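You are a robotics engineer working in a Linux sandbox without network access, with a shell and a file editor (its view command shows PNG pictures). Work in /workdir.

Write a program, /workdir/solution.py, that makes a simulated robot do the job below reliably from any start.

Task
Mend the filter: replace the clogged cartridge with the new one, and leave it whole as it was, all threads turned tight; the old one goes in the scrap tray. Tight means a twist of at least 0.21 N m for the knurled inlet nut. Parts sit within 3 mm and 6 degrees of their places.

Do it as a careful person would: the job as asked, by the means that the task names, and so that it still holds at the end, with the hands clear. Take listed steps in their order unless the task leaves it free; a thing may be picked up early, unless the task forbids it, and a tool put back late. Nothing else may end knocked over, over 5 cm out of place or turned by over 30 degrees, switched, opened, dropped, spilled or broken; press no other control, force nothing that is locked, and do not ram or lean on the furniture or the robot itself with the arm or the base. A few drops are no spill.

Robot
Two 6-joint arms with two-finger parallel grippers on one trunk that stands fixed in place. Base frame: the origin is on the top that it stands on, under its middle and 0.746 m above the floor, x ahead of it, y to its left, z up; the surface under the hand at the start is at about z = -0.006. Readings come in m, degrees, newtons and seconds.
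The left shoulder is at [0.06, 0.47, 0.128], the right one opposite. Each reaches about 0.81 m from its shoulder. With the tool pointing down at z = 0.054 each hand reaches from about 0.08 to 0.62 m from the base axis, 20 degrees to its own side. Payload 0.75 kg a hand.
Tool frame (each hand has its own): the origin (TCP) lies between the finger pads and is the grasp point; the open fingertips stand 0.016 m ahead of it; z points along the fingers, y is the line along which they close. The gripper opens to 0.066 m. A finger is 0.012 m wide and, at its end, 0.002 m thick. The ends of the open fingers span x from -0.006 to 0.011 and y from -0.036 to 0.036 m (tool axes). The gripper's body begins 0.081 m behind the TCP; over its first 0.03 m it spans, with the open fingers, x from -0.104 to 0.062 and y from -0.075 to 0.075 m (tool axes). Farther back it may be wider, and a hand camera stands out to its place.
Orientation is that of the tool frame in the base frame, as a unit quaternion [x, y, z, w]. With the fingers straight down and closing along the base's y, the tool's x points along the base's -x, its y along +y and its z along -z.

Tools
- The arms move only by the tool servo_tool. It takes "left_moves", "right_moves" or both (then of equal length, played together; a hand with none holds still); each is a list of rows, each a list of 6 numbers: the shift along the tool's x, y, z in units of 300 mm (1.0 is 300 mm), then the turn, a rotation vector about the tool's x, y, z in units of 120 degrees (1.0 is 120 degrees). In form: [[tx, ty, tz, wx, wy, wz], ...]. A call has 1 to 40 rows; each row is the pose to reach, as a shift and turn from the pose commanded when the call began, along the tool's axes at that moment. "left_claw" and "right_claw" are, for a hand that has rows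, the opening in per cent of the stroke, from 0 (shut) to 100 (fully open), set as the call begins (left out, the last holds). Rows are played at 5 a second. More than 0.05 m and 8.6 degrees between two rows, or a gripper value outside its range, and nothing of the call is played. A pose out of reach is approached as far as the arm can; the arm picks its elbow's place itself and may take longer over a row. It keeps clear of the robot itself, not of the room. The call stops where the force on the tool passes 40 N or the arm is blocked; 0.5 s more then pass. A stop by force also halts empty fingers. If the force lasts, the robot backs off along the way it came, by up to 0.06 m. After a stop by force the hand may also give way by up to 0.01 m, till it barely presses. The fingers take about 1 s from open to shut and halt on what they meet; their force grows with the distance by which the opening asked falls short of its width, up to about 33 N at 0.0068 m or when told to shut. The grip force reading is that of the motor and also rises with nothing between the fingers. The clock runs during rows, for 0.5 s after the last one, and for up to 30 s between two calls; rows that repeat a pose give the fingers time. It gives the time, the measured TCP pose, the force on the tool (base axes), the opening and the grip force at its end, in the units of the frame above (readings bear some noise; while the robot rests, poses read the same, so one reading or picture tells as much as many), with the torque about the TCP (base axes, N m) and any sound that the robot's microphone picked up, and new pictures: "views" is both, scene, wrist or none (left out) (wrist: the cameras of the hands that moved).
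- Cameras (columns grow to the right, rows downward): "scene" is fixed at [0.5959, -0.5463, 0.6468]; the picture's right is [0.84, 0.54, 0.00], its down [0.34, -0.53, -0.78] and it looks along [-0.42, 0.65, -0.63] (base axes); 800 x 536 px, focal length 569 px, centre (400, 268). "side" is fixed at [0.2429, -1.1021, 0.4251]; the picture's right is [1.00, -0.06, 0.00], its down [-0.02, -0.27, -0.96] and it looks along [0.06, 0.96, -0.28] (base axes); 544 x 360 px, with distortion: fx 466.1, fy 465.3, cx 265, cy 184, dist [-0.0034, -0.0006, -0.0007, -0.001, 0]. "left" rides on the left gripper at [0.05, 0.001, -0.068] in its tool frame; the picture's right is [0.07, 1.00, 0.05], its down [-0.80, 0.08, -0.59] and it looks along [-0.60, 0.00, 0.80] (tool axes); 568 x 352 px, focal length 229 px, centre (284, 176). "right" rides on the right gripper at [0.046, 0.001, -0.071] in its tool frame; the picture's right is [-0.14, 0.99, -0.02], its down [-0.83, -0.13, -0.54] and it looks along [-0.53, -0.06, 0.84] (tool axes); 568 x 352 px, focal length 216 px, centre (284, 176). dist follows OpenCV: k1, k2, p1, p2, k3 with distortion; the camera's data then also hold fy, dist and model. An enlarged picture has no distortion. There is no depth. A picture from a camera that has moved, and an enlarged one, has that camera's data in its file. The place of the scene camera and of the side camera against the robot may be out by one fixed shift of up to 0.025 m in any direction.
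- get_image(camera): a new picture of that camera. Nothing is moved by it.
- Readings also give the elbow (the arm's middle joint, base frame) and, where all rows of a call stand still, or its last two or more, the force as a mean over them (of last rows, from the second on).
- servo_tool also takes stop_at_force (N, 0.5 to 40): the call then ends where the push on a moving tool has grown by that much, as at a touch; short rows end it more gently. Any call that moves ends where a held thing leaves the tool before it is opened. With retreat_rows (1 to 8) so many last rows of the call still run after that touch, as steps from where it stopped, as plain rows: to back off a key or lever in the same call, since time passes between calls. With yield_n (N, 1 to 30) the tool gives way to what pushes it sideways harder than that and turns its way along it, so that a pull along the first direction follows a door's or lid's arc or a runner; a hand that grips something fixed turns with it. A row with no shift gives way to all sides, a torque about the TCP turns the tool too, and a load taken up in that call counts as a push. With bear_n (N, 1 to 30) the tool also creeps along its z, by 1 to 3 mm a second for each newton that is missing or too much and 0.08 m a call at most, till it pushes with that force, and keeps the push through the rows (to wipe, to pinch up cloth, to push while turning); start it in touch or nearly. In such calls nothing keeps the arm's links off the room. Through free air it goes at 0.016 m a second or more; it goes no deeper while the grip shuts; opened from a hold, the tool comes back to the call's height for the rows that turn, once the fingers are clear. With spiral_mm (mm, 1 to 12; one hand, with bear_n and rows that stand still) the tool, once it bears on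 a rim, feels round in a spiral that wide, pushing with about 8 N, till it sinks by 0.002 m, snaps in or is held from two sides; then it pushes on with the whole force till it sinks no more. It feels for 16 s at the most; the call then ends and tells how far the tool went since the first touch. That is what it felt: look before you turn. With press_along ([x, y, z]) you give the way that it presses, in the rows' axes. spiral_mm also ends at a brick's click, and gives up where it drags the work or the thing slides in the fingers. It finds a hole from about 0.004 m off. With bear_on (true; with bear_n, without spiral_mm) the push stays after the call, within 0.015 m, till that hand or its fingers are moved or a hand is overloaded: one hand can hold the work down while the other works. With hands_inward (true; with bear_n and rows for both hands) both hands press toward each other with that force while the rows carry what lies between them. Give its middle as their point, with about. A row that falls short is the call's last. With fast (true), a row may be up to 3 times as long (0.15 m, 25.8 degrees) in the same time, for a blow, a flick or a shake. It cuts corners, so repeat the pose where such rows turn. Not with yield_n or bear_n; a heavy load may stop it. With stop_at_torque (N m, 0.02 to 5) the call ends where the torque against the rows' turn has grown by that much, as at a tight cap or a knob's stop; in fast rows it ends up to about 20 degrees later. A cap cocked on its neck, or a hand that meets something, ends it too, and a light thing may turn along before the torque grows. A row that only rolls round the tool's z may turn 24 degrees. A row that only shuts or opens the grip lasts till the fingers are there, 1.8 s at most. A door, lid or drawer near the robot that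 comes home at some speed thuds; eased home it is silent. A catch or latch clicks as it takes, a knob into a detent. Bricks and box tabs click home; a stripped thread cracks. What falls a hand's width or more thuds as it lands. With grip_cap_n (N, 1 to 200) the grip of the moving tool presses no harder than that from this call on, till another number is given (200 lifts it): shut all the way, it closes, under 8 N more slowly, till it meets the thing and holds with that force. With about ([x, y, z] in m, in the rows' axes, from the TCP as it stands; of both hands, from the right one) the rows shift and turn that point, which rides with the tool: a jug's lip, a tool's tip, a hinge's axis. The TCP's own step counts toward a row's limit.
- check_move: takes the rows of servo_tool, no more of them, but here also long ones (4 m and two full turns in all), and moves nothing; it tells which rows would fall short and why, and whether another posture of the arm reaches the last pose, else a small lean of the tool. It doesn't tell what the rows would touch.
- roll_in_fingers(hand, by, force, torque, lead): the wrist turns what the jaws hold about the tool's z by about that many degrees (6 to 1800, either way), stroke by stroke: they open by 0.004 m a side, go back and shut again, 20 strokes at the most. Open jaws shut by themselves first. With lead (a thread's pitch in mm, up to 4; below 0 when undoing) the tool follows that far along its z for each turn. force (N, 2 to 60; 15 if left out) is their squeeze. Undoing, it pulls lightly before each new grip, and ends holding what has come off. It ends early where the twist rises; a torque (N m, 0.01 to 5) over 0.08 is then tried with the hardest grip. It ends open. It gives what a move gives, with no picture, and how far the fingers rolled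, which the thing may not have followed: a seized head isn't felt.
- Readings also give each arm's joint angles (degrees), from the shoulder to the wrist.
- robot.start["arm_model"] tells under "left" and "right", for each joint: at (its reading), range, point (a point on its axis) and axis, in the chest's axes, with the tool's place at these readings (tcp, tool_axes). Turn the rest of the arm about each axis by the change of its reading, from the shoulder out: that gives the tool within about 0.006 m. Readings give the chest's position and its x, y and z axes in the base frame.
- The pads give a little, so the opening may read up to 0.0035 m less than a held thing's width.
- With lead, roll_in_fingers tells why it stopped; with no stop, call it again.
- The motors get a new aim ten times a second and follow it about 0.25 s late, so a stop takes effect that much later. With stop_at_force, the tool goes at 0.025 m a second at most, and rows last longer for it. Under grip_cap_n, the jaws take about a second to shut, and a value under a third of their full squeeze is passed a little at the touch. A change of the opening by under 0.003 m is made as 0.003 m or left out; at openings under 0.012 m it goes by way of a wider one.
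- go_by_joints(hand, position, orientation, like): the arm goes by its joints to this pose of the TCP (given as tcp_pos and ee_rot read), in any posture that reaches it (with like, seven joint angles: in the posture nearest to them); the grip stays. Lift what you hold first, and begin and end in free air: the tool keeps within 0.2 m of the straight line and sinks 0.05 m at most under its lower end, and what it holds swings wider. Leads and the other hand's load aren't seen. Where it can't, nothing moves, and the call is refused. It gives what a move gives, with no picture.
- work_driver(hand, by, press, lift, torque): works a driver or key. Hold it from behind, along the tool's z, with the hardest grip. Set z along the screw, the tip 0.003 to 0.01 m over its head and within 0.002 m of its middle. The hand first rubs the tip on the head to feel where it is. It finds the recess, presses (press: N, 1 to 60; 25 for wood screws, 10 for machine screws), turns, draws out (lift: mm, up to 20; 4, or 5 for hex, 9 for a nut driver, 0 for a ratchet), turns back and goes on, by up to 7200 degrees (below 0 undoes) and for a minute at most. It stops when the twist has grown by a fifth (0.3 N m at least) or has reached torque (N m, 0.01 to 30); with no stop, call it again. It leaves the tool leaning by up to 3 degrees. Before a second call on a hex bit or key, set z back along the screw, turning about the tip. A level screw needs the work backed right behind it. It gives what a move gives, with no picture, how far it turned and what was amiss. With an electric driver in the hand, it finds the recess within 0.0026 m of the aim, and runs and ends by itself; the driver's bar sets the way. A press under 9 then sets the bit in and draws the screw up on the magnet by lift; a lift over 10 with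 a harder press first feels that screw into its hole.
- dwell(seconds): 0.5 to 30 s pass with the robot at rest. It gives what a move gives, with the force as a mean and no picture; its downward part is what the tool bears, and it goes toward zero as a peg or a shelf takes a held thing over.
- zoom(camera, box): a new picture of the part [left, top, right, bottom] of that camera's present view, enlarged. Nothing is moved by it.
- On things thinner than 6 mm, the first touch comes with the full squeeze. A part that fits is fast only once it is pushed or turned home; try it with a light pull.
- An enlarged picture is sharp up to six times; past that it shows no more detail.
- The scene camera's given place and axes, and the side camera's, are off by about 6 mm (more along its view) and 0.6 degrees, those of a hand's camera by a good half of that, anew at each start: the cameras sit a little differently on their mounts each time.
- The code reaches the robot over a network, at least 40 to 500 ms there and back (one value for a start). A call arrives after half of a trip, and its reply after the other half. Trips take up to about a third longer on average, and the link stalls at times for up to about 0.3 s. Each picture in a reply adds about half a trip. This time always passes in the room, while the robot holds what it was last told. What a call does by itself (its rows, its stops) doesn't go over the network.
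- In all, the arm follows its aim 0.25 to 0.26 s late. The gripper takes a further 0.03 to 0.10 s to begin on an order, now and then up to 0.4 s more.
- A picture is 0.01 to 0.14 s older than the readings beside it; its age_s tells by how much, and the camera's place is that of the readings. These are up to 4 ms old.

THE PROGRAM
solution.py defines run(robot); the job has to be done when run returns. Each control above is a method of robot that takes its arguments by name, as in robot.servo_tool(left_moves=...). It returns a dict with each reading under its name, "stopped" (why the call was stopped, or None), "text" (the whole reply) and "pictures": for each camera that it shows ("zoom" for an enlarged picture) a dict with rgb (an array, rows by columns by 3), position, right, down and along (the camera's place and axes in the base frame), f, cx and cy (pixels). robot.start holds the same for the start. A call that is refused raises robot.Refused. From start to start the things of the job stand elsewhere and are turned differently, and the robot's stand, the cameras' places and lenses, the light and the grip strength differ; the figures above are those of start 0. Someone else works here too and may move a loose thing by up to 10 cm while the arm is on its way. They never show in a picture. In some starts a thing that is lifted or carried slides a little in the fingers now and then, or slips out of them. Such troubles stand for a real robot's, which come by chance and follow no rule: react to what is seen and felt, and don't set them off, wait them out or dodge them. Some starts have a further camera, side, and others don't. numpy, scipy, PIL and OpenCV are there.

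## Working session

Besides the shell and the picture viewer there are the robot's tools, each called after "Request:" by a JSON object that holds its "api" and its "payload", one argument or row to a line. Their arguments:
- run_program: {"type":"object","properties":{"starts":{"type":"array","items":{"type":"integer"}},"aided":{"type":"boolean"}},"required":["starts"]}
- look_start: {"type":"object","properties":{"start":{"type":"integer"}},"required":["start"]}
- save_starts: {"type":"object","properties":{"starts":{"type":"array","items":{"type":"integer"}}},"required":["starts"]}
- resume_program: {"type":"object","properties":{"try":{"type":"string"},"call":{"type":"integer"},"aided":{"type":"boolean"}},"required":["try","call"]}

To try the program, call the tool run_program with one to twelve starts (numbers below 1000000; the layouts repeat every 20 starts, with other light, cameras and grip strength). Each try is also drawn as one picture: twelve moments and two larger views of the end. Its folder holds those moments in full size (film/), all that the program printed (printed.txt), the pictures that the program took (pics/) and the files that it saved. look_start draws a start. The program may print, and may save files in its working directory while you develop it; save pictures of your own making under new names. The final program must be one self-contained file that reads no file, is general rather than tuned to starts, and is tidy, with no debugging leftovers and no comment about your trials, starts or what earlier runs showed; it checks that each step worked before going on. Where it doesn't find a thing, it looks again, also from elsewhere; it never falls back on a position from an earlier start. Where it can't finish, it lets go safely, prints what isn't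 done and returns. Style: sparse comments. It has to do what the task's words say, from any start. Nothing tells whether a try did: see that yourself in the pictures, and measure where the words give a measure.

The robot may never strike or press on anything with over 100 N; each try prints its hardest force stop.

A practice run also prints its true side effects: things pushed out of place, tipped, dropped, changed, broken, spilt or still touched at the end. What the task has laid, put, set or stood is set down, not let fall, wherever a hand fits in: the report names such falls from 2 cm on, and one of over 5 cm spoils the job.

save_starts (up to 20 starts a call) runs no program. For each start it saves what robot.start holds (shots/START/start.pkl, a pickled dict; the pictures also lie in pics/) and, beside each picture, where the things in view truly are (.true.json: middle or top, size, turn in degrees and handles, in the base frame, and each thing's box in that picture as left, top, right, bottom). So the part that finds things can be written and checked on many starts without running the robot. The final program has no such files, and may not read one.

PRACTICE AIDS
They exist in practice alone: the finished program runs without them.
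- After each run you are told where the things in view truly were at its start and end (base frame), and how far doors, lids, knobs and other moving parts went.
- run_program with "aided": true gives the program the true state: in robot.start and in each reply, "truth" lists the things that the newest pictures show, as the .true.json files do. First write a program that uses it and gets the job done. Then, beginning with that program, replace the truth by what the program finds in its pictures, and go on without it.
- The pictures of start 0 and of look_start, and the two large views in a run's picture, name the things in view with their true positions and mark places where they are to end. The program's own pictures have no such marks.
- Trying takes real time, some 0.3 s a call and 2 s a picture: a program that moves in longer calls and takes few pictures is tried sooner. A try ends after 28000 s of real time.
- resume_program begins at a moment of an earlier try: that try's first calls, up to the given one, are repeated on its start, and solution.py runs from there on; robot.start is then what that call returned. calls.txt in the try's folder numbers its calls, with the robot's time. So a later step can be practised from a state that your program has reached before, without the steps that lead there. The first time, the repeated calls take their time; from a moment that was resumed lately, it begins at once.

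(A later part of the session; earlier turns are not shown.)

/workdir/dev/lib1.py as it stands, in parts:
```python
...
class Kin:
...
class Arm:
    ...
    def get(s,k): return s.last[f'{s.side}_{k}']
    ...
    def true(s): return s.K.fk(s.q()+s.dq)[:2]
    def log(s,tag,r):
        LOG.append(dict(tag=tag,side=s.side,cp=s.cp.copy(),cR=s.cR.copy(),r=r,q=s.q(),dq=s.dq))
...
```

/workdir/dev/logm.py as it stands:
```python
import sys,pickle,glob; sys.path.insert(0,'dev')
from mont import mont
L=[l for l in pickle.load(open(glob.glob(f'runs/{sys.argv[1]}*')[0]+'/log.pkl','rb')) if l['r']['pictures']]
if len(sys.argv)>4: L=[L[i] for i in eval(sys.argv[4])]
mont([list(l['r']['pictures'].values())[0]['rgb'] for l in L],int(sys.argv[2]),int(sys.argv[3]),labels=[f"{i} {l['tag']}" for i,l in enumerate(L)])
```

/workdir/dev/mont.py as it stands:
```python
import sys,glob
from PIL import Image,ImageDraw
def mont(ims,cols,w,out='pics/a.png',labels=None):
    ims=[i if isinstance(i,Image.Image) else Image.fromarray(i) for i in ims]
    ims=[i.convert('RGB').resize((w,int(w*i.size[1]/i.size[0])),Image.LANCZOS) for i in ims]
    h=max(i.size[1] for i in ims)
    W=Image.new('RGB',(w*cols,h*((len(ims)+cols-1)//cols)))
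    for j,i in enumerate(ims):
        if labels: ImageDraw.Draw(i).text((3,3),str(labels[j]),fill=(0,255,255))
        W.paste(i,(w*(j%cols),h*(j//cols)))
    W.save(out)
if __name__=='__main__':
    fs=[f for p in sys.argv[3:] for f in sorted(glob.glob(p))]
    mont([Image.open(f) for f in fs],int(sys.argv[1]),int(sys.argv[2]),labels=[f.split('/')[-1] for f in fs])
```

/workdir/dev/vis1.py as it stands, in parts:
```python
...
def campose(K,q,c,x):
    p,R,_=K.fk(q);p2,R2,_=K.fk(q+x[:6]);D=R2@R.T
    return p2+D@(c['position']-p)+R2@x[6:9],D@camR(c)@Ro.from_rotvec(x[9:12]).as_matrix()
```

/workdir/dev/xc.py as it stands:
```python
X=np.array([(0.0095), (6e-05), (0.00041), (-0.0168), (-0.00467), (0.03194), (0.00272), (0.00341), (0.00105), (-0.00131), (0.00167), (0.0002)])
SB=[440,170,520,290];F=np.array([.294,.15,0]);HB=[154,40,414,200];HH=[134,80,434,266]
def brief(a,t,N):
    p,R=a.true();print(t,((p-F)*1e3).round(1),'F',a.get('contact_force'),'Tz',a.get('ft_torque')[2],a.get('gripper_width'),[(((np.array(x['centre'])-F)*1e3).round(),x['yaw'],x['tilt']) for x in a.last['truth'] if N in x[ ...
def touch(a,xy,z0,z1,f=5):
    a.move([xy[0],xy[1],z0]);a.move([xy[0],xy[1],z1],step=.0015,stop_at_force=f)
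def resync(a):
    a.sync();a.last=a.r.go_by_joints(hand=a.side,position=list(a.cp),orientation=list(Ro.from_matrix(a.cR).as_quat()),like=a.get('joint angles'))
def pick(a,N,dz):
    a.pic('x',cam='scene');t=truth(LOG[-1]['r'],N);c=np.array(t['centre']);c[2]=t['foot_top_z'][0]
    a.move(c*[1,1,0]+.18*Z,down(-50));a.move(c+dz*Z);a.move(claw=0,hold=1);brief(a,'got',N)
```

View /workdir/pics/a.png

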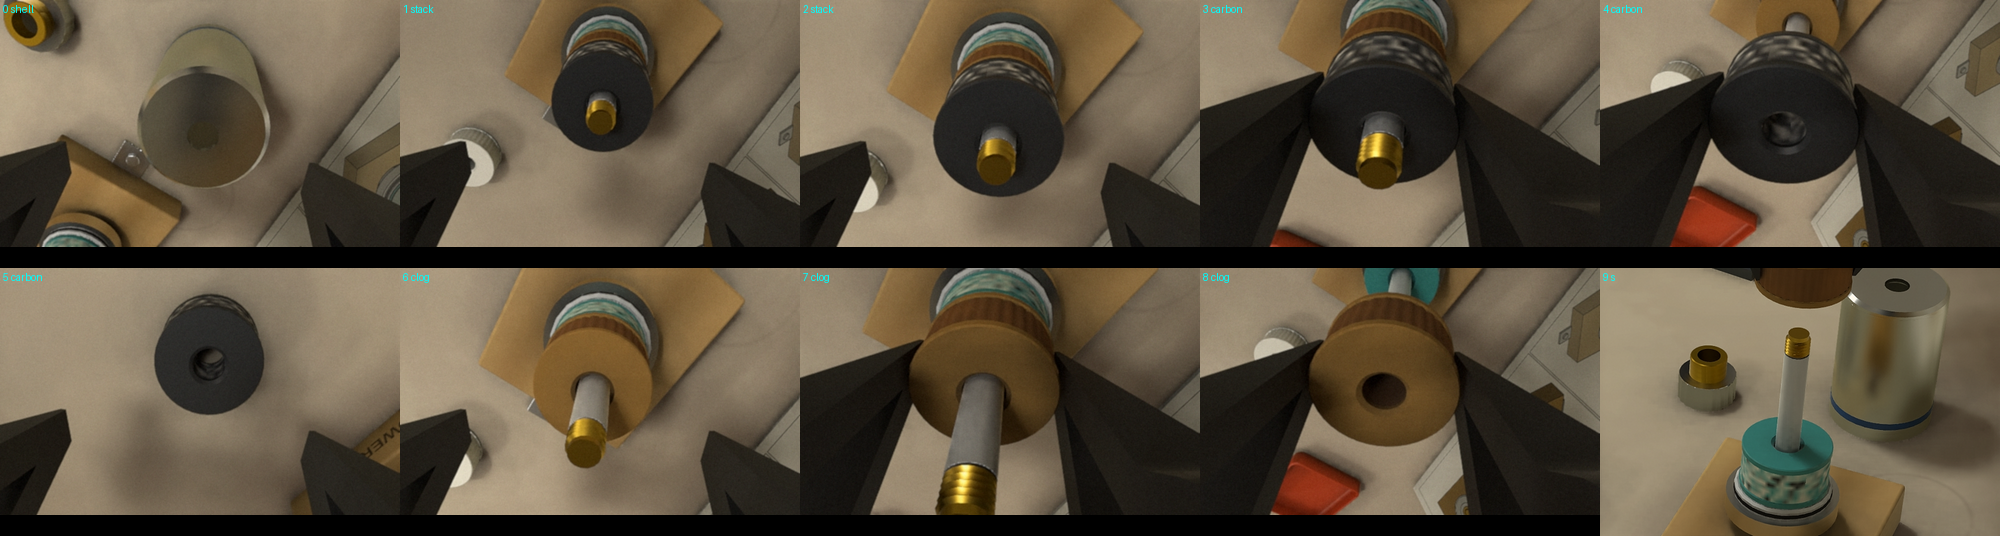

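```bash
mkdir -p /workdir/src; cd /workdir; cat > src/a_vision.py <<'E'
"""Replace the clogged cartridge of a shower filter and screw the filter shut again."""
import cv2
import numpy as np
from scipy.optimize import least_squares
from scipy.spatial.transform import Rotation

MM = 1e-3
DEG = np.pi / 180
UP = np.array([0.0, 0.0, 1.0])
FLAT = np.array([1.0, 1.0, 0.0])
DOWN = np.diag([-1.0, 1.0, -1.0])
norm = np.linalg.norm


class Failure(Exception):
    """The job cannot go on."""


class Retry(Exception):
    """A step went amiss and may be tried again after another look."""


def unit(v):
    return v / (norm(v, axis=-1, keepdims=True) + 1e-12)


def rot(vector):
    return Rotation.from_rotvec(vector).as_matrix()


def rotvec(matrix):
    return Rotation.from_matrix(matrix).as_rotvec()


def across(v):
    """Two unit vectors square to v and to each other."""
    a = unit(np.cross(v, np.eye(3)[np.argmin(np.abs(v))]))
    return np.array([a, np.cross(unit(v), a)])


def gap(a, b):
    return norm((np.asarray(a) - b)[..., :2], axis=-1)


def square(half, step):
    g = np.arange(-round(half / step), round(half / step) + 1) * step
    return np.stack(np.meshgrid(g, g, [0.0]), -1)[:, :, 0]


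# ---------------------------------------------------------------- seeing

class Shape:
    """A turned part in mm below the middle of its top: solids (r, from, to), marks (r, depth)."""

    def __init__(self, solids, marks, scale=1.0):
        self.solids = np.array(solids, float) * MM * scale
        ends = [(r, d) for r, *depths in solids for d in depths]
        self.rings = np.array(ends + marks, float) * MM * scale
        self.radius = self.solids[:, 0].max()
        self.height = self.solids[:, 2].max()

    def outline(self, eye, axis, count):
        """Points and tangents of the edges that show from eye, taken from the top's middle."""
        frame = np.vstack([across(axis), axis])
        eye = frame @ eye
        facing = np.arctan2(eye[1], eye[0])
        points, tangents = [], []
        for r, depth in self.rings:
            a = np.linspace(0, 2 * np.pi, int(count * np.sqrt(r / self.radius)), endpoint=False)
            points.append(np.c_[r * np.cos(a), r * np.sin(a), 0 * a - depth])
            tangents.append(np.c_[-np.sin(a), np.cos(a), 0 * a])
        for r, start, end in self.solids:
            if norm(eye[:2]) > 1.2 * r:
                seen = (end - start) * norm(unit(eye)[:2])
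                z = np.linspace(start, end, int(count * seen / self.radius / 6) + 3)[1:-1]
                for a in facing + np.array([-1, 1]) * np.arccos(r / norm(eye[:2])):
                    points.append([r * np.cos(a), r * np.sin(a), 0] - z[:, None] * UP)
                    tangents.append(np.tile(UP, (len(z), 1)))
        points, tangents = np.vstack(points), np.vstack(tangents)
        sight = points + np.geomspace(0.5 * MM, 0.12, 28)[:, None, None] * unit(eye - points)
        off_axis, depth = norm(sight[..., :2], axis=-1), -sight[..., 2]
        shows = np.ones(len(points), bool)
        for r, start, end in self.solids:
            shows &= ~((off_axis < r - 0.1 * MM) & (depth > start) & (depth < end)).any(0)
        return points[shows] @ frame, tangents[shows] @ frame


def shapes(scale):
    nut = [(9.85, 0.4, 13), (15.8, 13.3, 26)], [(6.2, 0)]
    return {
        "nut": Shape(*nut, scale),
        "cartridge": Shape([(21.5, 0, 23)], [(6.5, 0), (6.5, 23)], scale),
        "shell": Shape([(27.5, 2, 81)], [(25.4, 0), (6, 0), (27.5, 63), (27.5, 67)], scale),
        "filter": Shape(nut[0] + [(27.5, 28, 107)], nut[1] + [(25.4, 26), (27.5, 89), (27.5, 93)], scale),
    }


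class View:
    """A picture and the place that it was taken from."""

    def __init__(self, picture):
        self.picture = picture
        self.log = np.log(np.asarray(picture["rgb"], np.float32) + 12)
        self.f = picture["f"]
        self.centre = np.array([picture["cx"], picture["cy"]]) - 0.5
        self.pos = np.array(picture["position"], float)
        axes = np.stack([picture["right"], picture["down"], picture["along"]], 1)
        self.axes = Rotation.from_matrix(axes).as_matrix()
        self.fields = {}

    def pixel(self, points):
        local = (points - self.pos).astype(np.float32) @ self.axes.astype(np.float32)
        return local[..., :2] * (self.f / np.maximum(local[..., 2:], MM)) + self.centre.astype(np.float32)

    def sample(self, image, points, outside=0.0):
        """Values of image at a 2-D array of points in the room."""
        return cv2.remap(image, self.pixel(points).astype(np.float32), None, cv2.INTER_LINEAR,
                         borderValue=(outside,) * 3)

    def edges(self, sigma, knee):
        """Edge directions as doubled angles, their strength saturating at the knee."""
        sigma = 1.3 ** round(np.log(max(sigma, 1.0)) / np.log(1.3))
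        if (sigma, knee) not in self.fields:
            image = cv2.GaussianBlur(2 * self.log - self.log.mean(2, keepdims=True), (0, 0), sigma)
            gx, gy = (cv2.Sobel(image, cv2.CV_32F, i, 1 - i, scale=0.31 * sigma) for i in (1, 0))
            xx, xy, yy = (gx * gx).mean(2), (gx * gy).mean(2), (gy * gy).mean(2)
            size = np.sqrt(xx + yy)[..., None] + 1e-6
            self.fields[sigma, knee] = np.dstack([yy - xx, -2 * xy]) / (size * (size + knee))
        return self.fields[sigma, knee]

    def match(self, outlines, tangents, blur, knee=0.08):
        """How well each of many like outlines lies on edges, from -1 to 1."""
        mean = outlines.mean(0)
        tx, ty = unit(self.pixel(mean + MM * tangents) - self.pixel(mean - MM * tangents)).T
        depth = max((mean.mean(0) - self.pos) @ self.axes[:, 2], 0.04)
        found = self.sample(self.edges(blur * self.f / depth, knee), outlines)
        return (found[..., 0] @ (tx * tx - ty * ty) + found[..., 1] @ (2 * tx * ty)) / len(tx)

    def scan(self, shape, tiles, axis=UP, count=1):
        """The best places for a part's top within level tiles 40 mm wide."""
        grid = square(20 * MM, 2 * MM).reshape(-1, 3)
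        found = []
        for tile in tiles.reshape(-1, 3):
            points, tangents = shape.outline(self.pos - tile, axis, 28)
            scores = self.match((tile + grid)[:, None] + points, tangents, 1.2 * MM)
            found.append((scores.max(), tile + grid[scores.argmax()]))
        best = []
        for score, top in sorted(found, key=lambda f: -f[0]):
            if len(best) < count and all(gap(top, other) > shape.radius for _, other in best):
                best.append((score, top))
        return best

    def fit(self, shape, top, axis=UP, hinges=()):
        """Refine a part's place, and its tilt about the hinges; gives score, top and axis."""
        random = np.random.default_rng(0)
        hinges = np.reshape(hinges, (-1, 3))
        for blur, knee in ((1.0 * MM, 0.08), (0.45 * MM, 0.12), (0.2 * MM, 0.25)):
            ray = top - self.pos
            shifts = np.vstack([across(ray), 0.6 * ray / shape.radius])
            points, tangents = shape.outline(-ray, axis, 72)
            mean = np.zeros(3 + len(hinges))
            spread = np.eye(len(mean)) * (1.6 * blur) ** 2
            for _ in range(6):
                trial = random.multivariate_normal(mean, spread, 200)
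                turns = rot(trial[:, 3:] @ hinges / shape.radius)
                outlines = (top + trial[:, :3] @ shifts)[:, None] + points @ turns.transpose(0, 2, 1)
                best = trial[np.argsort(-self.match(outlines, tangents, blur, knee))[:24]]
                spread = (best - mean).T @ (best - mean) / len(best)
                mean = best.mean(0)
            top, axis = top + mean[:3] @ shifts, rot(mean[3:] @ hinges / shape.radius) @ axis
        points, tangents = shape.outline(self.pos - top, axis, 72)
        return self.match((top + points)[None], tangents, 0.4 * MM)[0], top, axis
E
cat > dev/h.py <<'E'
import sys,json,pickle,time,glob; sys.path.insert(0,'dev')
from mont import mont
import numpy as np, cv2
np.set_printoptions(precision=4,suppress=True,linewidth=200)
def things(s):
    T={}
    for k in (s%20,s%20+20,s):
      for f in glob.glob(f'shots/{k}/pics/*.true.json'):
        for t in json.load(open(f))['things']: T[t['name']]=t
    return T
def top_of(t): return np.array([*t['centre'][:2],t['foot_top_z'][1]])
def start(s): return pickle.load(open(f'shots/{s}/start.pkl','rb'))
def draw(v,shape,top,axis,im=None,col=(0,255,0),n=48,r=14):
    im=np.array(v.picture['rgb']).copy() if im is None else im
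    for u in v.pixel(top+shape.outline(v.pos-top,axis,n)[0]):
        if np.abs(u).max()<5000: cv2.circle(im,tuple(int(round(x*16)) for x in u),r,col,-1,cv2.LINE_AA,4)
    return im
E
cat > dev/g1.py <<'E'
exec(open('dev/h.py').read());exec(open('src/a_vision.py').read())
S=shapes(1)
tiles=(square(.48,.04)+[.2,0,0]).reshape(-1,3);tiles=tiles[(tiles[:,0]>0)&(tiles[:,0]<.5)&(np.abs(tiles[:,1])<.38)]
for s in range(int(sys.argv[1]),int(sys.argv[2])):
    T=things(s);st=start(s);o=f'{s}'
    for cam in('scene','side'):
        v=View(st['pictures'][cam]);t0=time.time()
        for n,k,z in(('knurled inlet nut','filter',.143),('new cartridge','cartridge',.018)):
            c=v.scan(S[k],tiles+z*UP,count=8);tp=top_of(T[n])
            d=[norm(np.cross(unit(p-v.pos),tp-v.pos)) for _,p in c]
            i=next((i for i,x in enumerate(d) if x<.03),-1)
            o+=f' | {k[:3]} rank {i:2d} {c[i][0]:.2f} d{d[i]*1e3:3.0f} other {c[1 if i==0 else 0][0]:.2f}'
    print(o,round(time.time()-t0,1))
E
export OMP_NUM_THREADS=1 OPENBLAS_NUM_THREADS=1; python3 dev/g1.py 0 20 > /tmp/a & python3 dev/g1.py 20 40 >/tmp/b; wait; cat /tmp/a /tmp/b
```

```text
0 | fil rank  0 0.54 d 21 other 0.24 | car rank  0 0.60 d 19 other 0.31 | fil rank  0 0.32 d 12 other 0.19 | car rank  0 0.42 d 11 other 0.33 1.2
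1 | fil rank  0 0.51 d 15 other 0.23 | car rank  0 0.73 d 13 other 0.49 | fil rank  0 0.56 d 15 other 0.48 | car rank  0 0.84 d 13 other 0.40 1.2
2 | fil rank  0 0.49 d 13 other 0.22 | car rank  0 0.62 d 15 other 0.34 | fil rank  0 0.55 d 10 other 0.42 | car rank  0 0.79 d  8 other 0.57 1.2
3 | fil rank  0 0.58 d 27 other 0.24 | car rank  0 0.61 d 27 other 0.46 | fil rank  0 0.61 d 12 other 0.38 | car rank  0 0.75 d 16 other 0.51 1.2
4 | fil rank  0 0.57 d  9 other 0.25 | car rank  0 0.63 d  6 other 0.29 | fil rank  0 0.57 d 14 other 0.29 | car rank  0 0.57 d 13 other 0.49 1.2
5 | fil rank  0 0.51 d  6 other 0.28 | car rank  0 0.74 d  6 other 0.43 | fil rank  0 0.53 d  8 other 0.31 | car rank  0 0.70 d  8 other 0.54 1.1
6 | fil rank  0 0.44 d  4 other 0.18 | car rank  0 0.74 d  4 other 0.36 | fil rank  0 0.52 d  5 other 0.37 | car rank  0 0.79 d  4 other 0.50 1.1
7 | fil rank  0 0.53 d 18 other 0.24 | car rank  0 0.69 d 20 other 0.32 | fil rank  0 0.58 d  7 other 0.43 | car rank  0 0.81 d  7 other 0.50 1.2
8 | fil rank  0 0.46 d  7 other 0.23 | car rank  0 0.73 d  5 other 0.33 | fil rank  0 0.49 d 11 other 0.27 | car rank  0 0.55 d 11 other 0.40 1.2
9 | fil rank  0 0.54 d 17 other 0.24 | car rank  0 0.43 d 18 other 0.42 | fil rank  1 0.55 d 15 other 0.57 | car rank  0 0.86 d 10 other 0.41 1.2
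10 | fil rank  0 0.57 d 19 other 0.20 | car rank  0 0.65 d 20 other 0.30 | fil rank  0 0.58 d  9 other 0.38 | car rank  0 0.75 d 10 other 0.60 1.2
11 | fil rank  0 0.54 d 12 other 0.25 | car rank  0 0.63 d 12 other 0.33 | fil rank  0 0.26 d 13 other 0.20 | car rank  0 0.55 d 11 other 0.30 1.3
12 | fil rank  0 0.50 d 13 other 0.24 | car rank  0 0.76 d 15 other 0.38 | fil rank  0 0.50 d  7 other 0.36 | car rank  0 0.78 d 10 other 0.60 1.2
13 | fil rank  0 0.49 d 14 other 0.22 | car rank  0 0.73 d 13 other 0.36 | fil rank  1 0.48 d 11 other 0.51 | car rank  0 0.82 d 11 other 0.49 1.1
14 | fil rank  0 0.48 d 15 other 0.30 | car rank  0 0.77 d 14 other 0.47 | fil rank  0 0.56 d  3 other 0.44 | car rank  0 0.81 d  5 other 0.52 1.1
15 | fil rank  0 0.51 d  6 other 0.20 | car rank  0 0.68 d  2 other 0.33 | fil rank  0 0.39 d 18 other 0.26 | car rank  1 0.33 d  9 other 0.33 1.2
16 | fil rank  0 0.46 d  8 other 0.19 | car rank  0 0.75 d 10 other 0.29 | fil rank  0 0.54 d  8 other 0.26 | car rank  0 0.75 d  8 other 0.46 1.2
17 | fil rank  0 0.42 d 21 other 0.24 | car rank  0 0.64 d 23 other 0.39 | fil rank  0 0.60 d  4 other 0.42 | car rank  0 0.85 d  4 other 0.51 1.1
18 | fil rank  0 0.52 d 24 other 0.27 | car rank  0 0.63 d 22 other 0.32 | fil rank  0 0.32 d 16 other 0.22 | car rank  0 0.56 d 15 other 0.32 1.3
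19 | fil rank  0 0.44 d 16 other 0.21 | car rank  0 0.72 d 12 other 0.29 | fil rank  0 0.53 d 20 other 0.42 | car rank  0 0.73 d 18 other 0.44 1.1
20 | fil rank  0 0.52 d 28 other 0.24 | car rank  0 0.62 d 23 other 0.26 | fil rank  0 0.30 d 22 other 0.26 | car rank  0 0.48 d 22 other 0.34 1.2
21 | fil rank  0 0.46 d 18 other 0.19 | car rank  0 0.67 d 15 other 0.32 | fil rank  0 0.49 d 15 other 0.43 | car rank  0 0.75 d 13 other 0.53 1.2
22 | fil rank  0 0.42 d  9 other 0.24 | car rank  0 0.69 d  7 other 0.43 | fil rank  0 0.63 d 14 other 0.42 | car rank  0 0.77 d 12 other 0.52 1.2
23 | fil rank  1 0.25 d 20 other 0.27 | car rank  0 0.68 d 20 other 0.29 | fil rank  0 0.59 d 14 other 0.34 | car rank  0 0.80 d 16 other 0.54 1.2
24 | fil rank -1 0.22 d194 other 0.60 | car rank -1 0.25 d146 other 0.62 | fil rank  0 0.56 d 15 other 0.31 | car rank  0 0.70 d 17 other 0.45 1.2
25 | fil rank  0 0.50 d 25 other 0.21 | car rank  0 0.68 d 25 other 0.35 | fil rank  0 0.58 d  4 other 0.42 | car rank  0 0.74 d  5 other 0.57 1.1
26 | fil rank  0 0.48 d 22 other 0.19 | car rank  0 0.68 d 21 other 0.41 | fil rank  0 0.58 d  6 other 0.36 | car rank  0 0.74 d  5 other 0.46 1.1
27 | fil rank  0 0.50 d 11 other 0.27 | car rank  0 0.73 d  8 other 0.35 | fil rank  0 0.61 d 13 other 0.41 | car rank  0 0.81 d 12 other 0.56 1.1
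28 | fil rank  0 0.49 d  4 other 0.26 | car rank  0 0.73 d  7 other 0.34 | fil rank  0 0.57 d  7 other 0.33 | car rank  0 0.71 d  6 other 0.50 1.1
29 | fil rank  0 0.54 d 12 other 0.21 | car rank  0 0.34 d 28 other 0.26 | fil rank  0 0.57 d  9 other 0.42 | car rank  0 0.77 d  9 other 0.45 1.2
30 | fil rank  0 0.55 d 26 other 0.23 | car rank  0 0.70 d 24 other 0.33 | fil rank  0 0.38 d 12 other 0.19 | car rank  0 0.46 d 12 other 0.36 1.3
31 | fil rank  0 0.48 d 17 other 0.18 | car rank  0 0.63 d 13 other 0.26 | fil rank  0 0.50 d 13 other 0.41 | car rank  0 0.74 d  9 other 0.47 1.2
32 | fil rank  0 0.50 d  4 other 0.27 | car rank  0 0.64 d  2 other 0.38 | fil rank  0 0.54 d  5 other 0.35 | car rank  0 0.75 d  9 other 0.64 1.2
33 | fil rank  0 0.44 d  7 other 0.18 | car rank  0 0.75 d 10 other 0.30 | fil rank  0 0.58 d 16 other 0.35 | car rank  0 0.82 d 15 other 0.55 1.1
34 | fil rank  0 0.48 d 14 other 0.22 | car rank  0 0.79 d 14 other 0.44 | fil rank  0 0.62 d 14 other 0.50 | car rank  0 0.84 d 14 other 0.64 1.2
35 | fil rank  0 0.45 d 15 other 0.24 | car rank  0 0.68 d 17 other 0.30 | fil rank  0 0.50 d  8 other 0.38 | car rank  0 0.82 d  5 other 0.39 1.2
36 | fil rank  0 0.43 d 17 other 0.20 | car rank  0 0.63 d 18 other 0.28 | fil rank  0 0.49 d 16 other 0.26 | car rank  0 0.60 d 15 other 0.41 1.2
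37 | fil rank  0 0.40 d  3 other 0.25 | car rank  0 0.74 d  9 other 0.31 | fil rank  0 0.53 d 17 other 0.39 | car rank  0 0.79 d 17 other 0.50 1.1
38 | fil rank  0 0.56 d  2 other 0.24 | car rank  0 0.50 d  3 other 0.34 | fil rank  0 0.53 d  3 other 0.32 | car rank  0 0.69 d  2 other 0.59 1.2
39 | fil rank  0 0.54 d 21 other 0.23 | car rank  0 0.65 d 18 other 0.37 | fil rank  0 0.59 d 11 other 0.42 | car rank  0 0.79 d  9 other 0.58 1.1
```

```bash
cd /workdir; python3 dev/mont.py 4 480 shots/{23,24,29,38}/pics/000_scene.png shots/{23,24,29,38}/pics/000_side.png; cp pics/a.png pics/b.png; python3 dev/logm.py 007 6 330; python3 - <<'E'
import pickle,numpy as np
for s in range(0,40,3):
    p=pickle.load(open(f'shots/{s}/start.pkl','rb'))['pictures']
    print(s,p['side']['position'],p['side']['f'],p['side'].get('dist'),p['side']['rgb'].shape,p['scene'].get('dist'),p['scene']['rgb'].shape,p['left']['f'],p['left']['rgb'].shape,p['left'].get('dist'))
print(p['side'].keys())
print(pickle.load(open(f'shots/3/start.pkl','rb'))['arm_model'])
E
```

```text
0 [ 0.2429 -1.1021  0.4251] 466.1 [-0.0034 -0.0006 -0.0007 -0.001   0.    ] (360, 544, 3) None (536, 800, 3) 229.3 (352, 568, 3) None
3 [ 0.3269 -0.2384  1.0152] 489.9 [-0.0699  0.0147  0.0009 -0.      0.    ] (360, 544, 3) None (536, 800, 3) 202.5 (352, 568, 3) None
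6 [-0.1658  0.045   1.0527] 443.5 [-0.0055 -0.0033 -0.0018 -0.0003  0.    ] (360, 544, 3) None (536, 800, 3) 226.0 (352, 568, 3) None
9 [0.3174 0.0283 1.0307] 460.5 [-0.0234  0.0169  0.0011  0.0009  0.    ] (360, 544, 3) None (536, 800, 3) 223.8 (352, 568, 3) None
12 [-0.1222  0.2321  1.1011] 422.9 [ 0.0083 -0.0026  0.0016  0.0017  0.    ] (360, 544, 3) None (536, 800, 3) 226.0 (352, 568, 3) None
15 [-0.1385 -1.3281  1.0684] 475.5 [-0.0287  0.0144 -0.0011 -0.0002  0.    ] (360, 544, 3) None (536, 800, 3) 225.6 (352, 568, 3) None
18 [-0.1481 -0.5752  0.523 ] 412.1 [-0.0167 -0.0023 -0.0016  0.0006  0.    ] (360, 544, 3) None (536, 800, 3) 204.4 (352, 568, 3) None
21 [-0.0733 -0.2261  1.0629] 417.8 [-0.0361  0.0236 -0.0002  0.0004  0.    ] (360, 544, 3) None (536, 800, 3) 234.8 (352, 568, 3) None
24 [0.0779 0.2714 0.935 ] 489.9 [-0.0191 -0.0074  0.0024 -0.0005  0.    ] (360, 544, 3) None (536, 800, 3) 210.8 (352, 568, 3) None
27 [0.0803 0.1154 1.0202] 430.3 [-0.0223  0.0106  0.0009 -0.001   0.    ] (360, 544, 3) None (536, 800, 3) 219.3 (352, 568, 3) None
30 [-0.2807  0.5362  0.3801] 475.5 [-0.0644  0.0085 -0.0007 -0.0006  0.    ] (360, 544, 3) None (536, 800, 3) 224.1 (352, 568, 3) None
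33 [0.0691 0.0858 1.0819] 480.2 [-0.0663  0.0143 -0.0003  0.      0.    ] (360, 544, 3) None (536, 800, 3) 205.2 (352, 568, 3) None
36 [-0.0151  0.1537  0.9426] 480.2 [-0.0604  0.0358 -0.0001 -0.0013  0.    ] (360, 544, 3) None (536, 800, 3) 245.6 (352, 568, 3) None
39 [-0.0632  0.151   1.3358] 489.9 [-0.0523  0.0005  0.0005  0.0009  0.    ] (360, 544, 3) None (536, 800, 3) 219.5 (352, 568, 3) None
dict_keys(['position', 'right', 'down', 'along', 'f', 'cx', 'cy', 'fy', 'dist', 'model', 'age_s', 'rgb'])
{'left': {'at': [60.08, 13.93, 0.01, 59.96, -0.04, 107.15, 59.79], 'range': [[-175.0, 175.0], [-104.0, 70.0], [0.0, 0.0], [2.0, 178.0], [-175.0, 175.0], [-105.0, 126.0], [-175.0, 175.0]], 'point': [[0.06, 0.47, -0.048], [0.06, 0.47, 0.0], [0.06, 0.47, 0.0], [0.1248, 0.3573, 0.2769], [0.2207, 0.1908, 0.3324], [0.2686, 0.1075, 0.3601], [0.2677, 0.1092, 0.2554]], 'axis': [[0.0, 0.0, -1.0], [0.8667, 0.4988, 0.0], [0.0, 0.0, 0.0], [0.8667, 0.4988, 0.0], [-0.4792, 0.8327, -0.2775], [0.8667, 0.4989, 0.0006], [0.0085, -0.0159, 0.9998]], 'slides': [False, False, False, False, False, False, False], 'tcp': [0.267, 0.1107, 0.1604], 'tool_axes': [[-1.0, 0.0041, 0.0077], [0.0042, 0.9999, 0.0159], [-0.0077, 0.0159, -0.9998]]}, 'right': {'at': [49.76, 4.32, 0.0, 72.94, 0.05, 103.61, 49.53], 'range': [[-175.0, 175.0], [-104.0, 70.0], [0.0, 0.0], [2.0, 178.0], [-175.0, 175.0], [-105.0, 126.0], [-175.0, 175.0]], 'point': [[0.06, -0.47, -0.048], [0.06, -0.47, 0.0], [0.06, -0.47, 0.0], [0.1129, -0.4074, 0.2947], [0.239, -0.2585, 0.3388], [0.302, -0.184, 0.3609], [0.3009, -0.1852, 0.2561]], 'axis': [[0.0, 0.0, 1.0], [-0.7634, 0.6459, 0.0], [0.0, 0.0, 0.0], [-0.7634, 0.6459, 0.0], [0.63, 0.7446, 0.2205], [-0.7635, 0.6458, 0.0008], [-0.0104, -0.011, -0.9999]], 'slides': [False, False, False, False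, False, False, False], 'tcp': [0.3, -0.1862, 0.1611], 'tool_axes': [[-0.9999, -0.0034, 0.0096], [-0.0035, 0.9999, -0.011], [-0.0096, -0.011, -0.9999]]}}
```

View /workdir/pics/b.png

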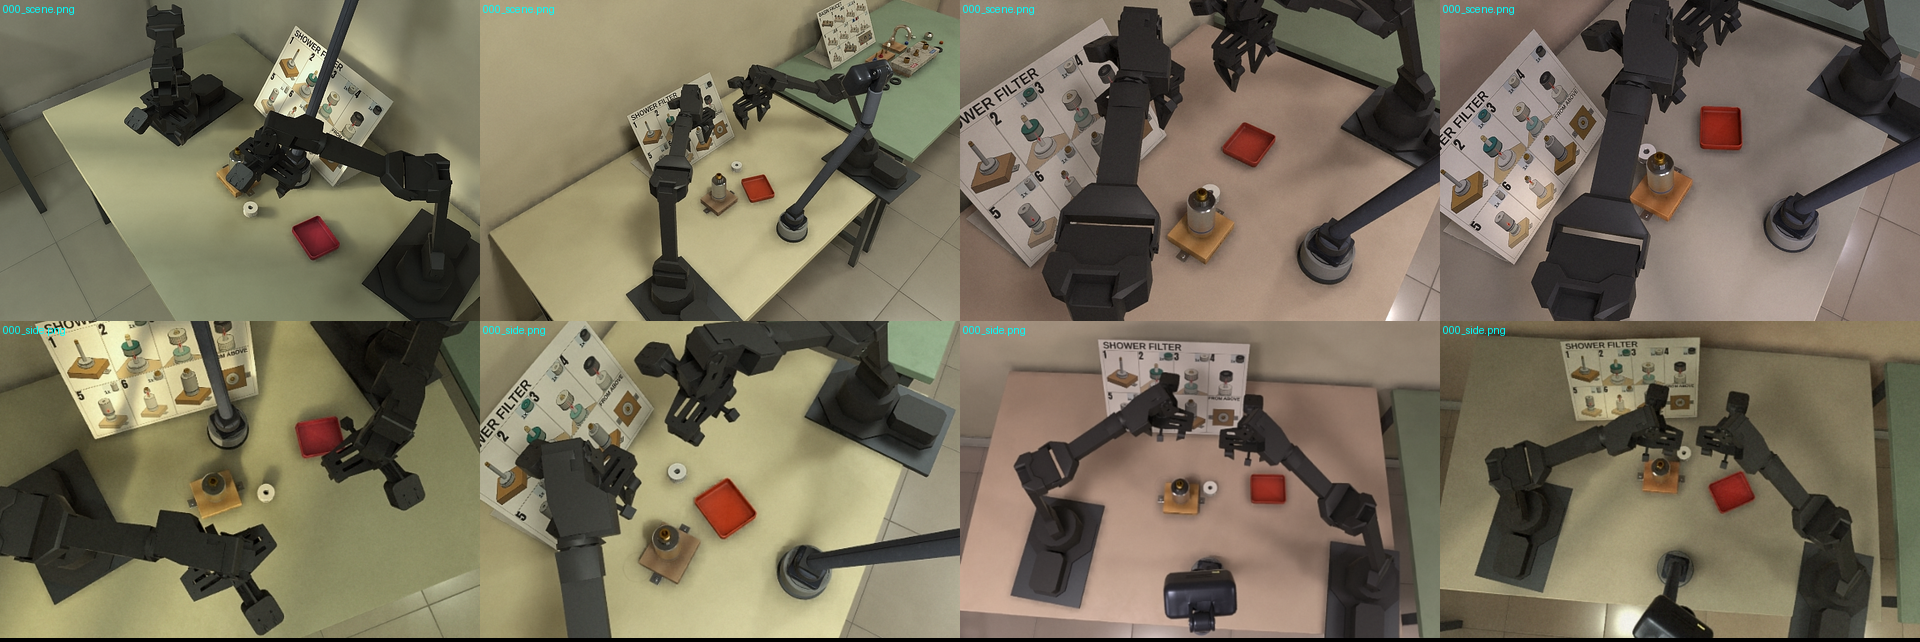

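View /workdir/pics/a.png

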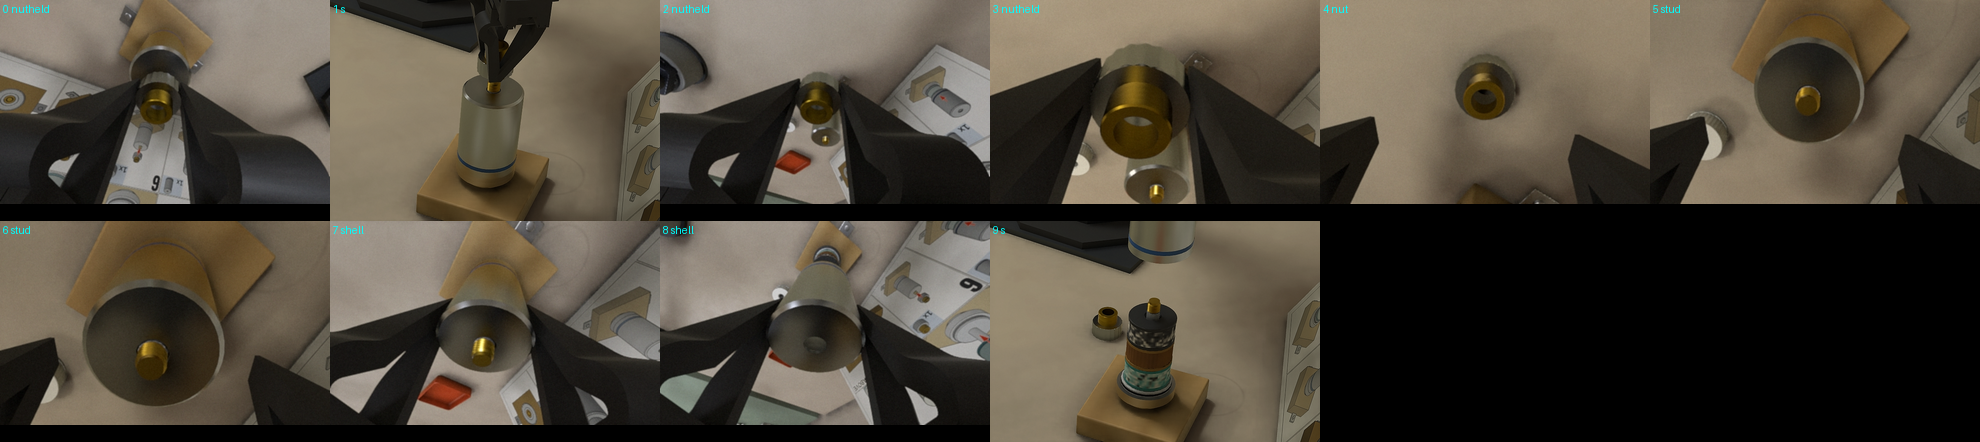

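```bash
cd /workdir; cat > dev/g2.py <<'E'
exec(open('dev/h.py').read());exec(open('dev/lib1.py').read());exec(open('dev/vis1.py').read());exec(open('dev/xc.py').read());exec(open('src/a_vision.py').read())
K=Kin(start(0)['arm_model']['left']);S=shapes(.972)
def L(r): return [l for l in pickle.load(open(glob.glob(f'runs/{r}*')[0]+'/log.pkl','rb')) if l['r']['pictures']]
def V(l):
    c=list(l['r']['pictures'].values())[0];v=View(c);v.pos,v.axes=campose(K,l['q'],c,X);return v
ims=[];lab=[]
A=L('007');B=L('008');C=[l for l in L('005') if l['tag']=='calz']
for l,n,k in [(l,'nut','nut') for l in C[:6]]+[(A[i],'nut','nut') for i in(3,4)]+[(A[i],'shell','shell') for i in(5,6,7,8)]+[(B[0],'shell','shell')]+[(B[i],'carbon','cartridge') for i in(1,2,3,4,5)]+[(B[i],'clog','cartridge') for i in(6,7,8)]:
    v=V(l);t=[x for x in l['r'].get('truth',[]) if n in x['name']]
    tp=top_of(t[0]) if t else np.array([.294,.15,{'nut':.139,'shell':.113,'carbon':.107,'clog':.085}[n]])
    t0=time.time();s0,p=v.scan(S[k],tp[None]+[.003,-.005,0])[0];s,p,a=v.fit(S[k],p);t1=time.time()-t0
    s2,p2,a2=v.fit(S[k],p,UP,np.eye(3)[:2])
    print(len(ims),n,f'{s0:.2f} {s:.2f}',((p-tp)*1e3).round(1),f'{s2:.2f}',((p2-tp)*1e3).round(1),(a2[:2]/DEG).round(1),round(t1,2))
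    ims.append(draw(v,S[k],p,a))
mont(ims,5,400,labels=list(range(len(ims))))
E
python3 dev/g2.py
```

```text
0 nut 0.48 0.41 [ 11.8  -2.3 -43.4] 0.48 [ 20.   -2.1 -87.4] [-17.4  -4.3] 0.15Traceback (most recent call last):
  File "/workdir/dev/g2.py", line 14, in <module>
    ims.append(draw(v,S[k],p,a))
               ~~~~^^^^^^^^^^^^
  File "<string>", line 50, in draw
AttributeError: 'View' object has no attribute 'rgb'
```

View /workdir/pics/a.png

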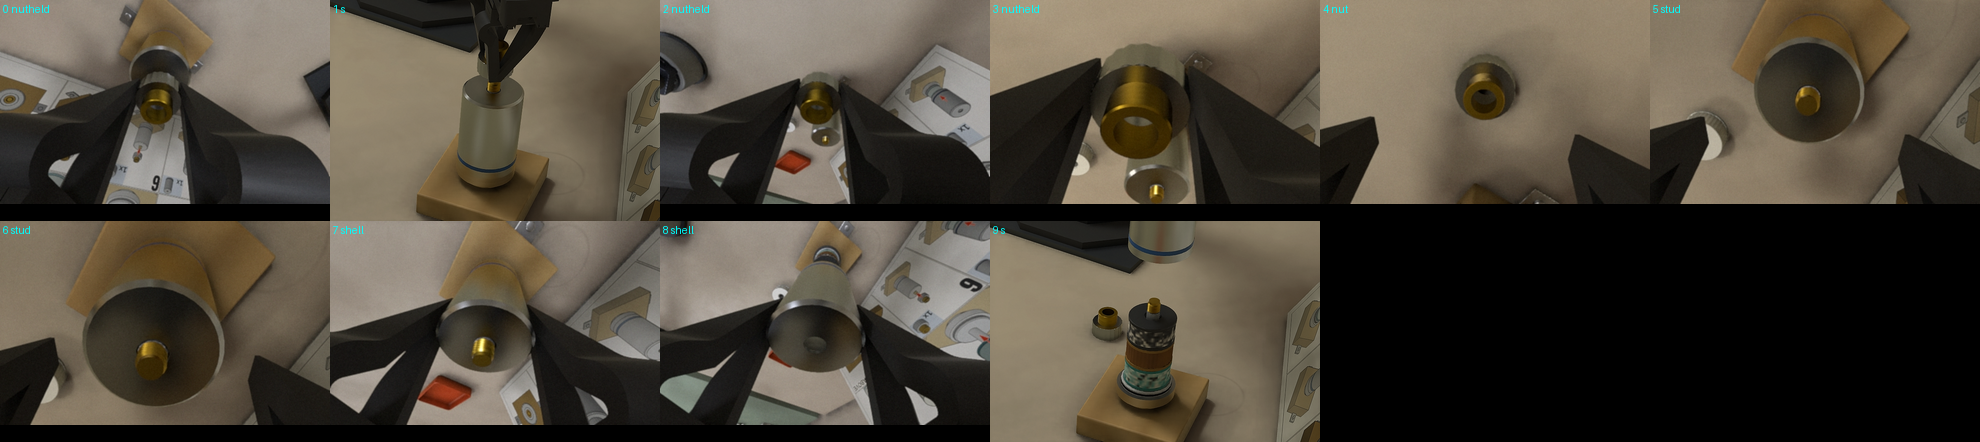

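```bash
cd /workdir; sed -i "1s/.*/exec(open('dev\/lib1.py').read());exec(open('dev\/vis1.py').read());exec(open('dev\/xc.py').read());exec(open('dev\/h.py').read());exec(open('src\/a_vision.py').read())/" dev/g2.py; python3 dev/g2.py
```

```text
0 nut 0.48 0.41 [ 11.8  -2.3 -43.4] 0.48 [ 20.   -2.1 -87.4] [-17.4  -4.3] 0.16
1 nut 0.52 0.43 [  1.3  -1.6 -12.6] 0.59 [  15.9  -19.6 -118. ] [-16.6  20.4] 0.13
2 nut 0.62 0.58 [-0.1  0.1 -0.8] 0.57 [-0.1  0.1 -0.8] [0.2 0.4] 0.13
3 nut 0.62 0.57 [ 0.3 -0.1 -0.8] 0.58 [ 0.3 -0.  -1. ] [-0.2  0.5] 0.12
4 nut 0.64 0.63 [-0.1  0.2 -0.1] 0.64 [-0.   0.3  0. ] [1.3 0.3] 0.14
5 nut 0.52 0.58 [ 0.6 -1.6 -1.8] 0.58 [ 0.7 -1.8 -2.1] [-0.8 -0. ] 0.13
6 nut 0.50 0.58 [ 0.5  0.1 -1.3] 0.58 [ 0.3  0.1 -1.8] [-3.2  5.3] 0.11
7 nut 0.75 0.73 [-0.5 -0.9 -1.2] 0.73 [-0.2 -1.1 -2.3] [0.3 1.7] 0.1
8 shell 0.69 0.66 [ 0.   0.1 -0.5] 0.68 [-0.1  0.3 -0.2] [0.1 0.6] 0.12
9 shell 0.68 0.68 [ 0.2 -0.  -0.2] 0.70 [ 0.2  0.1 -0.2] [-0.1  0.5] 0.13
10 shell 0.58 0.58 [-0.6 -1.  -0.2] 0.60 [-0.6 -0.8 -0.2] [-0.   0.7] 0.12
11 shell 0.57 0.58 [0.4 0.8 0.2] 0.59 [0.5 0.7 0.1] [ 0.3 -0. ] 0.12
12 shell 0.58 0.60 [ 0.4 -0.  -0.7] 0.61 [ 0.5  0.1 -0.6] [0.3 0.3] 0.13
13 carbon 0.69 0.68 [ 0.  -0.1 -0.7] 0.68 [-0.1 -0.  -0.5] [-0.5  0.5] 0.09
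14 carbon 0.68 0.71 [ 0.1 -0.4 -0.7] 0.71 [ 0.2 -0.2 -0.5] [1.  0.2] 0.13
15 carbon 0.44 0.54 [ 0.4 -0.6 -0.9] 0.53 [-0.4 -0.2 -0.1] [-0.9 -1.1] 0.12
16 carbon 0.46 0.65 [-0.9  0.3 -1.2] 0.66 [-1.   0.9 -1.5] [-1.7  2.5] 0.11
17 carbon 0.71 0.77 [-1.4  0.2  0.5] 0.79 [-1.6  0.6  1.1] [-0.3  1.7] 0.11
18 clog 0.61 0.64 [-0.6 -0.2 -0.4] 0.65 [-0.8 -0.1 -0.3] [-1.6  1. ] 0.11
19 clog 0.49 0.59 [-1.1 -0.9 -0.7] 0.63 [-1.3 -0.4 -1. ] [-1.4  2.7] 0.12
20 clog 0.68 0.78 [-0.   0.1 -0.5] 0.81 [-0.4  0.6 -0.5] [-1.6  2.5] 0.11
```

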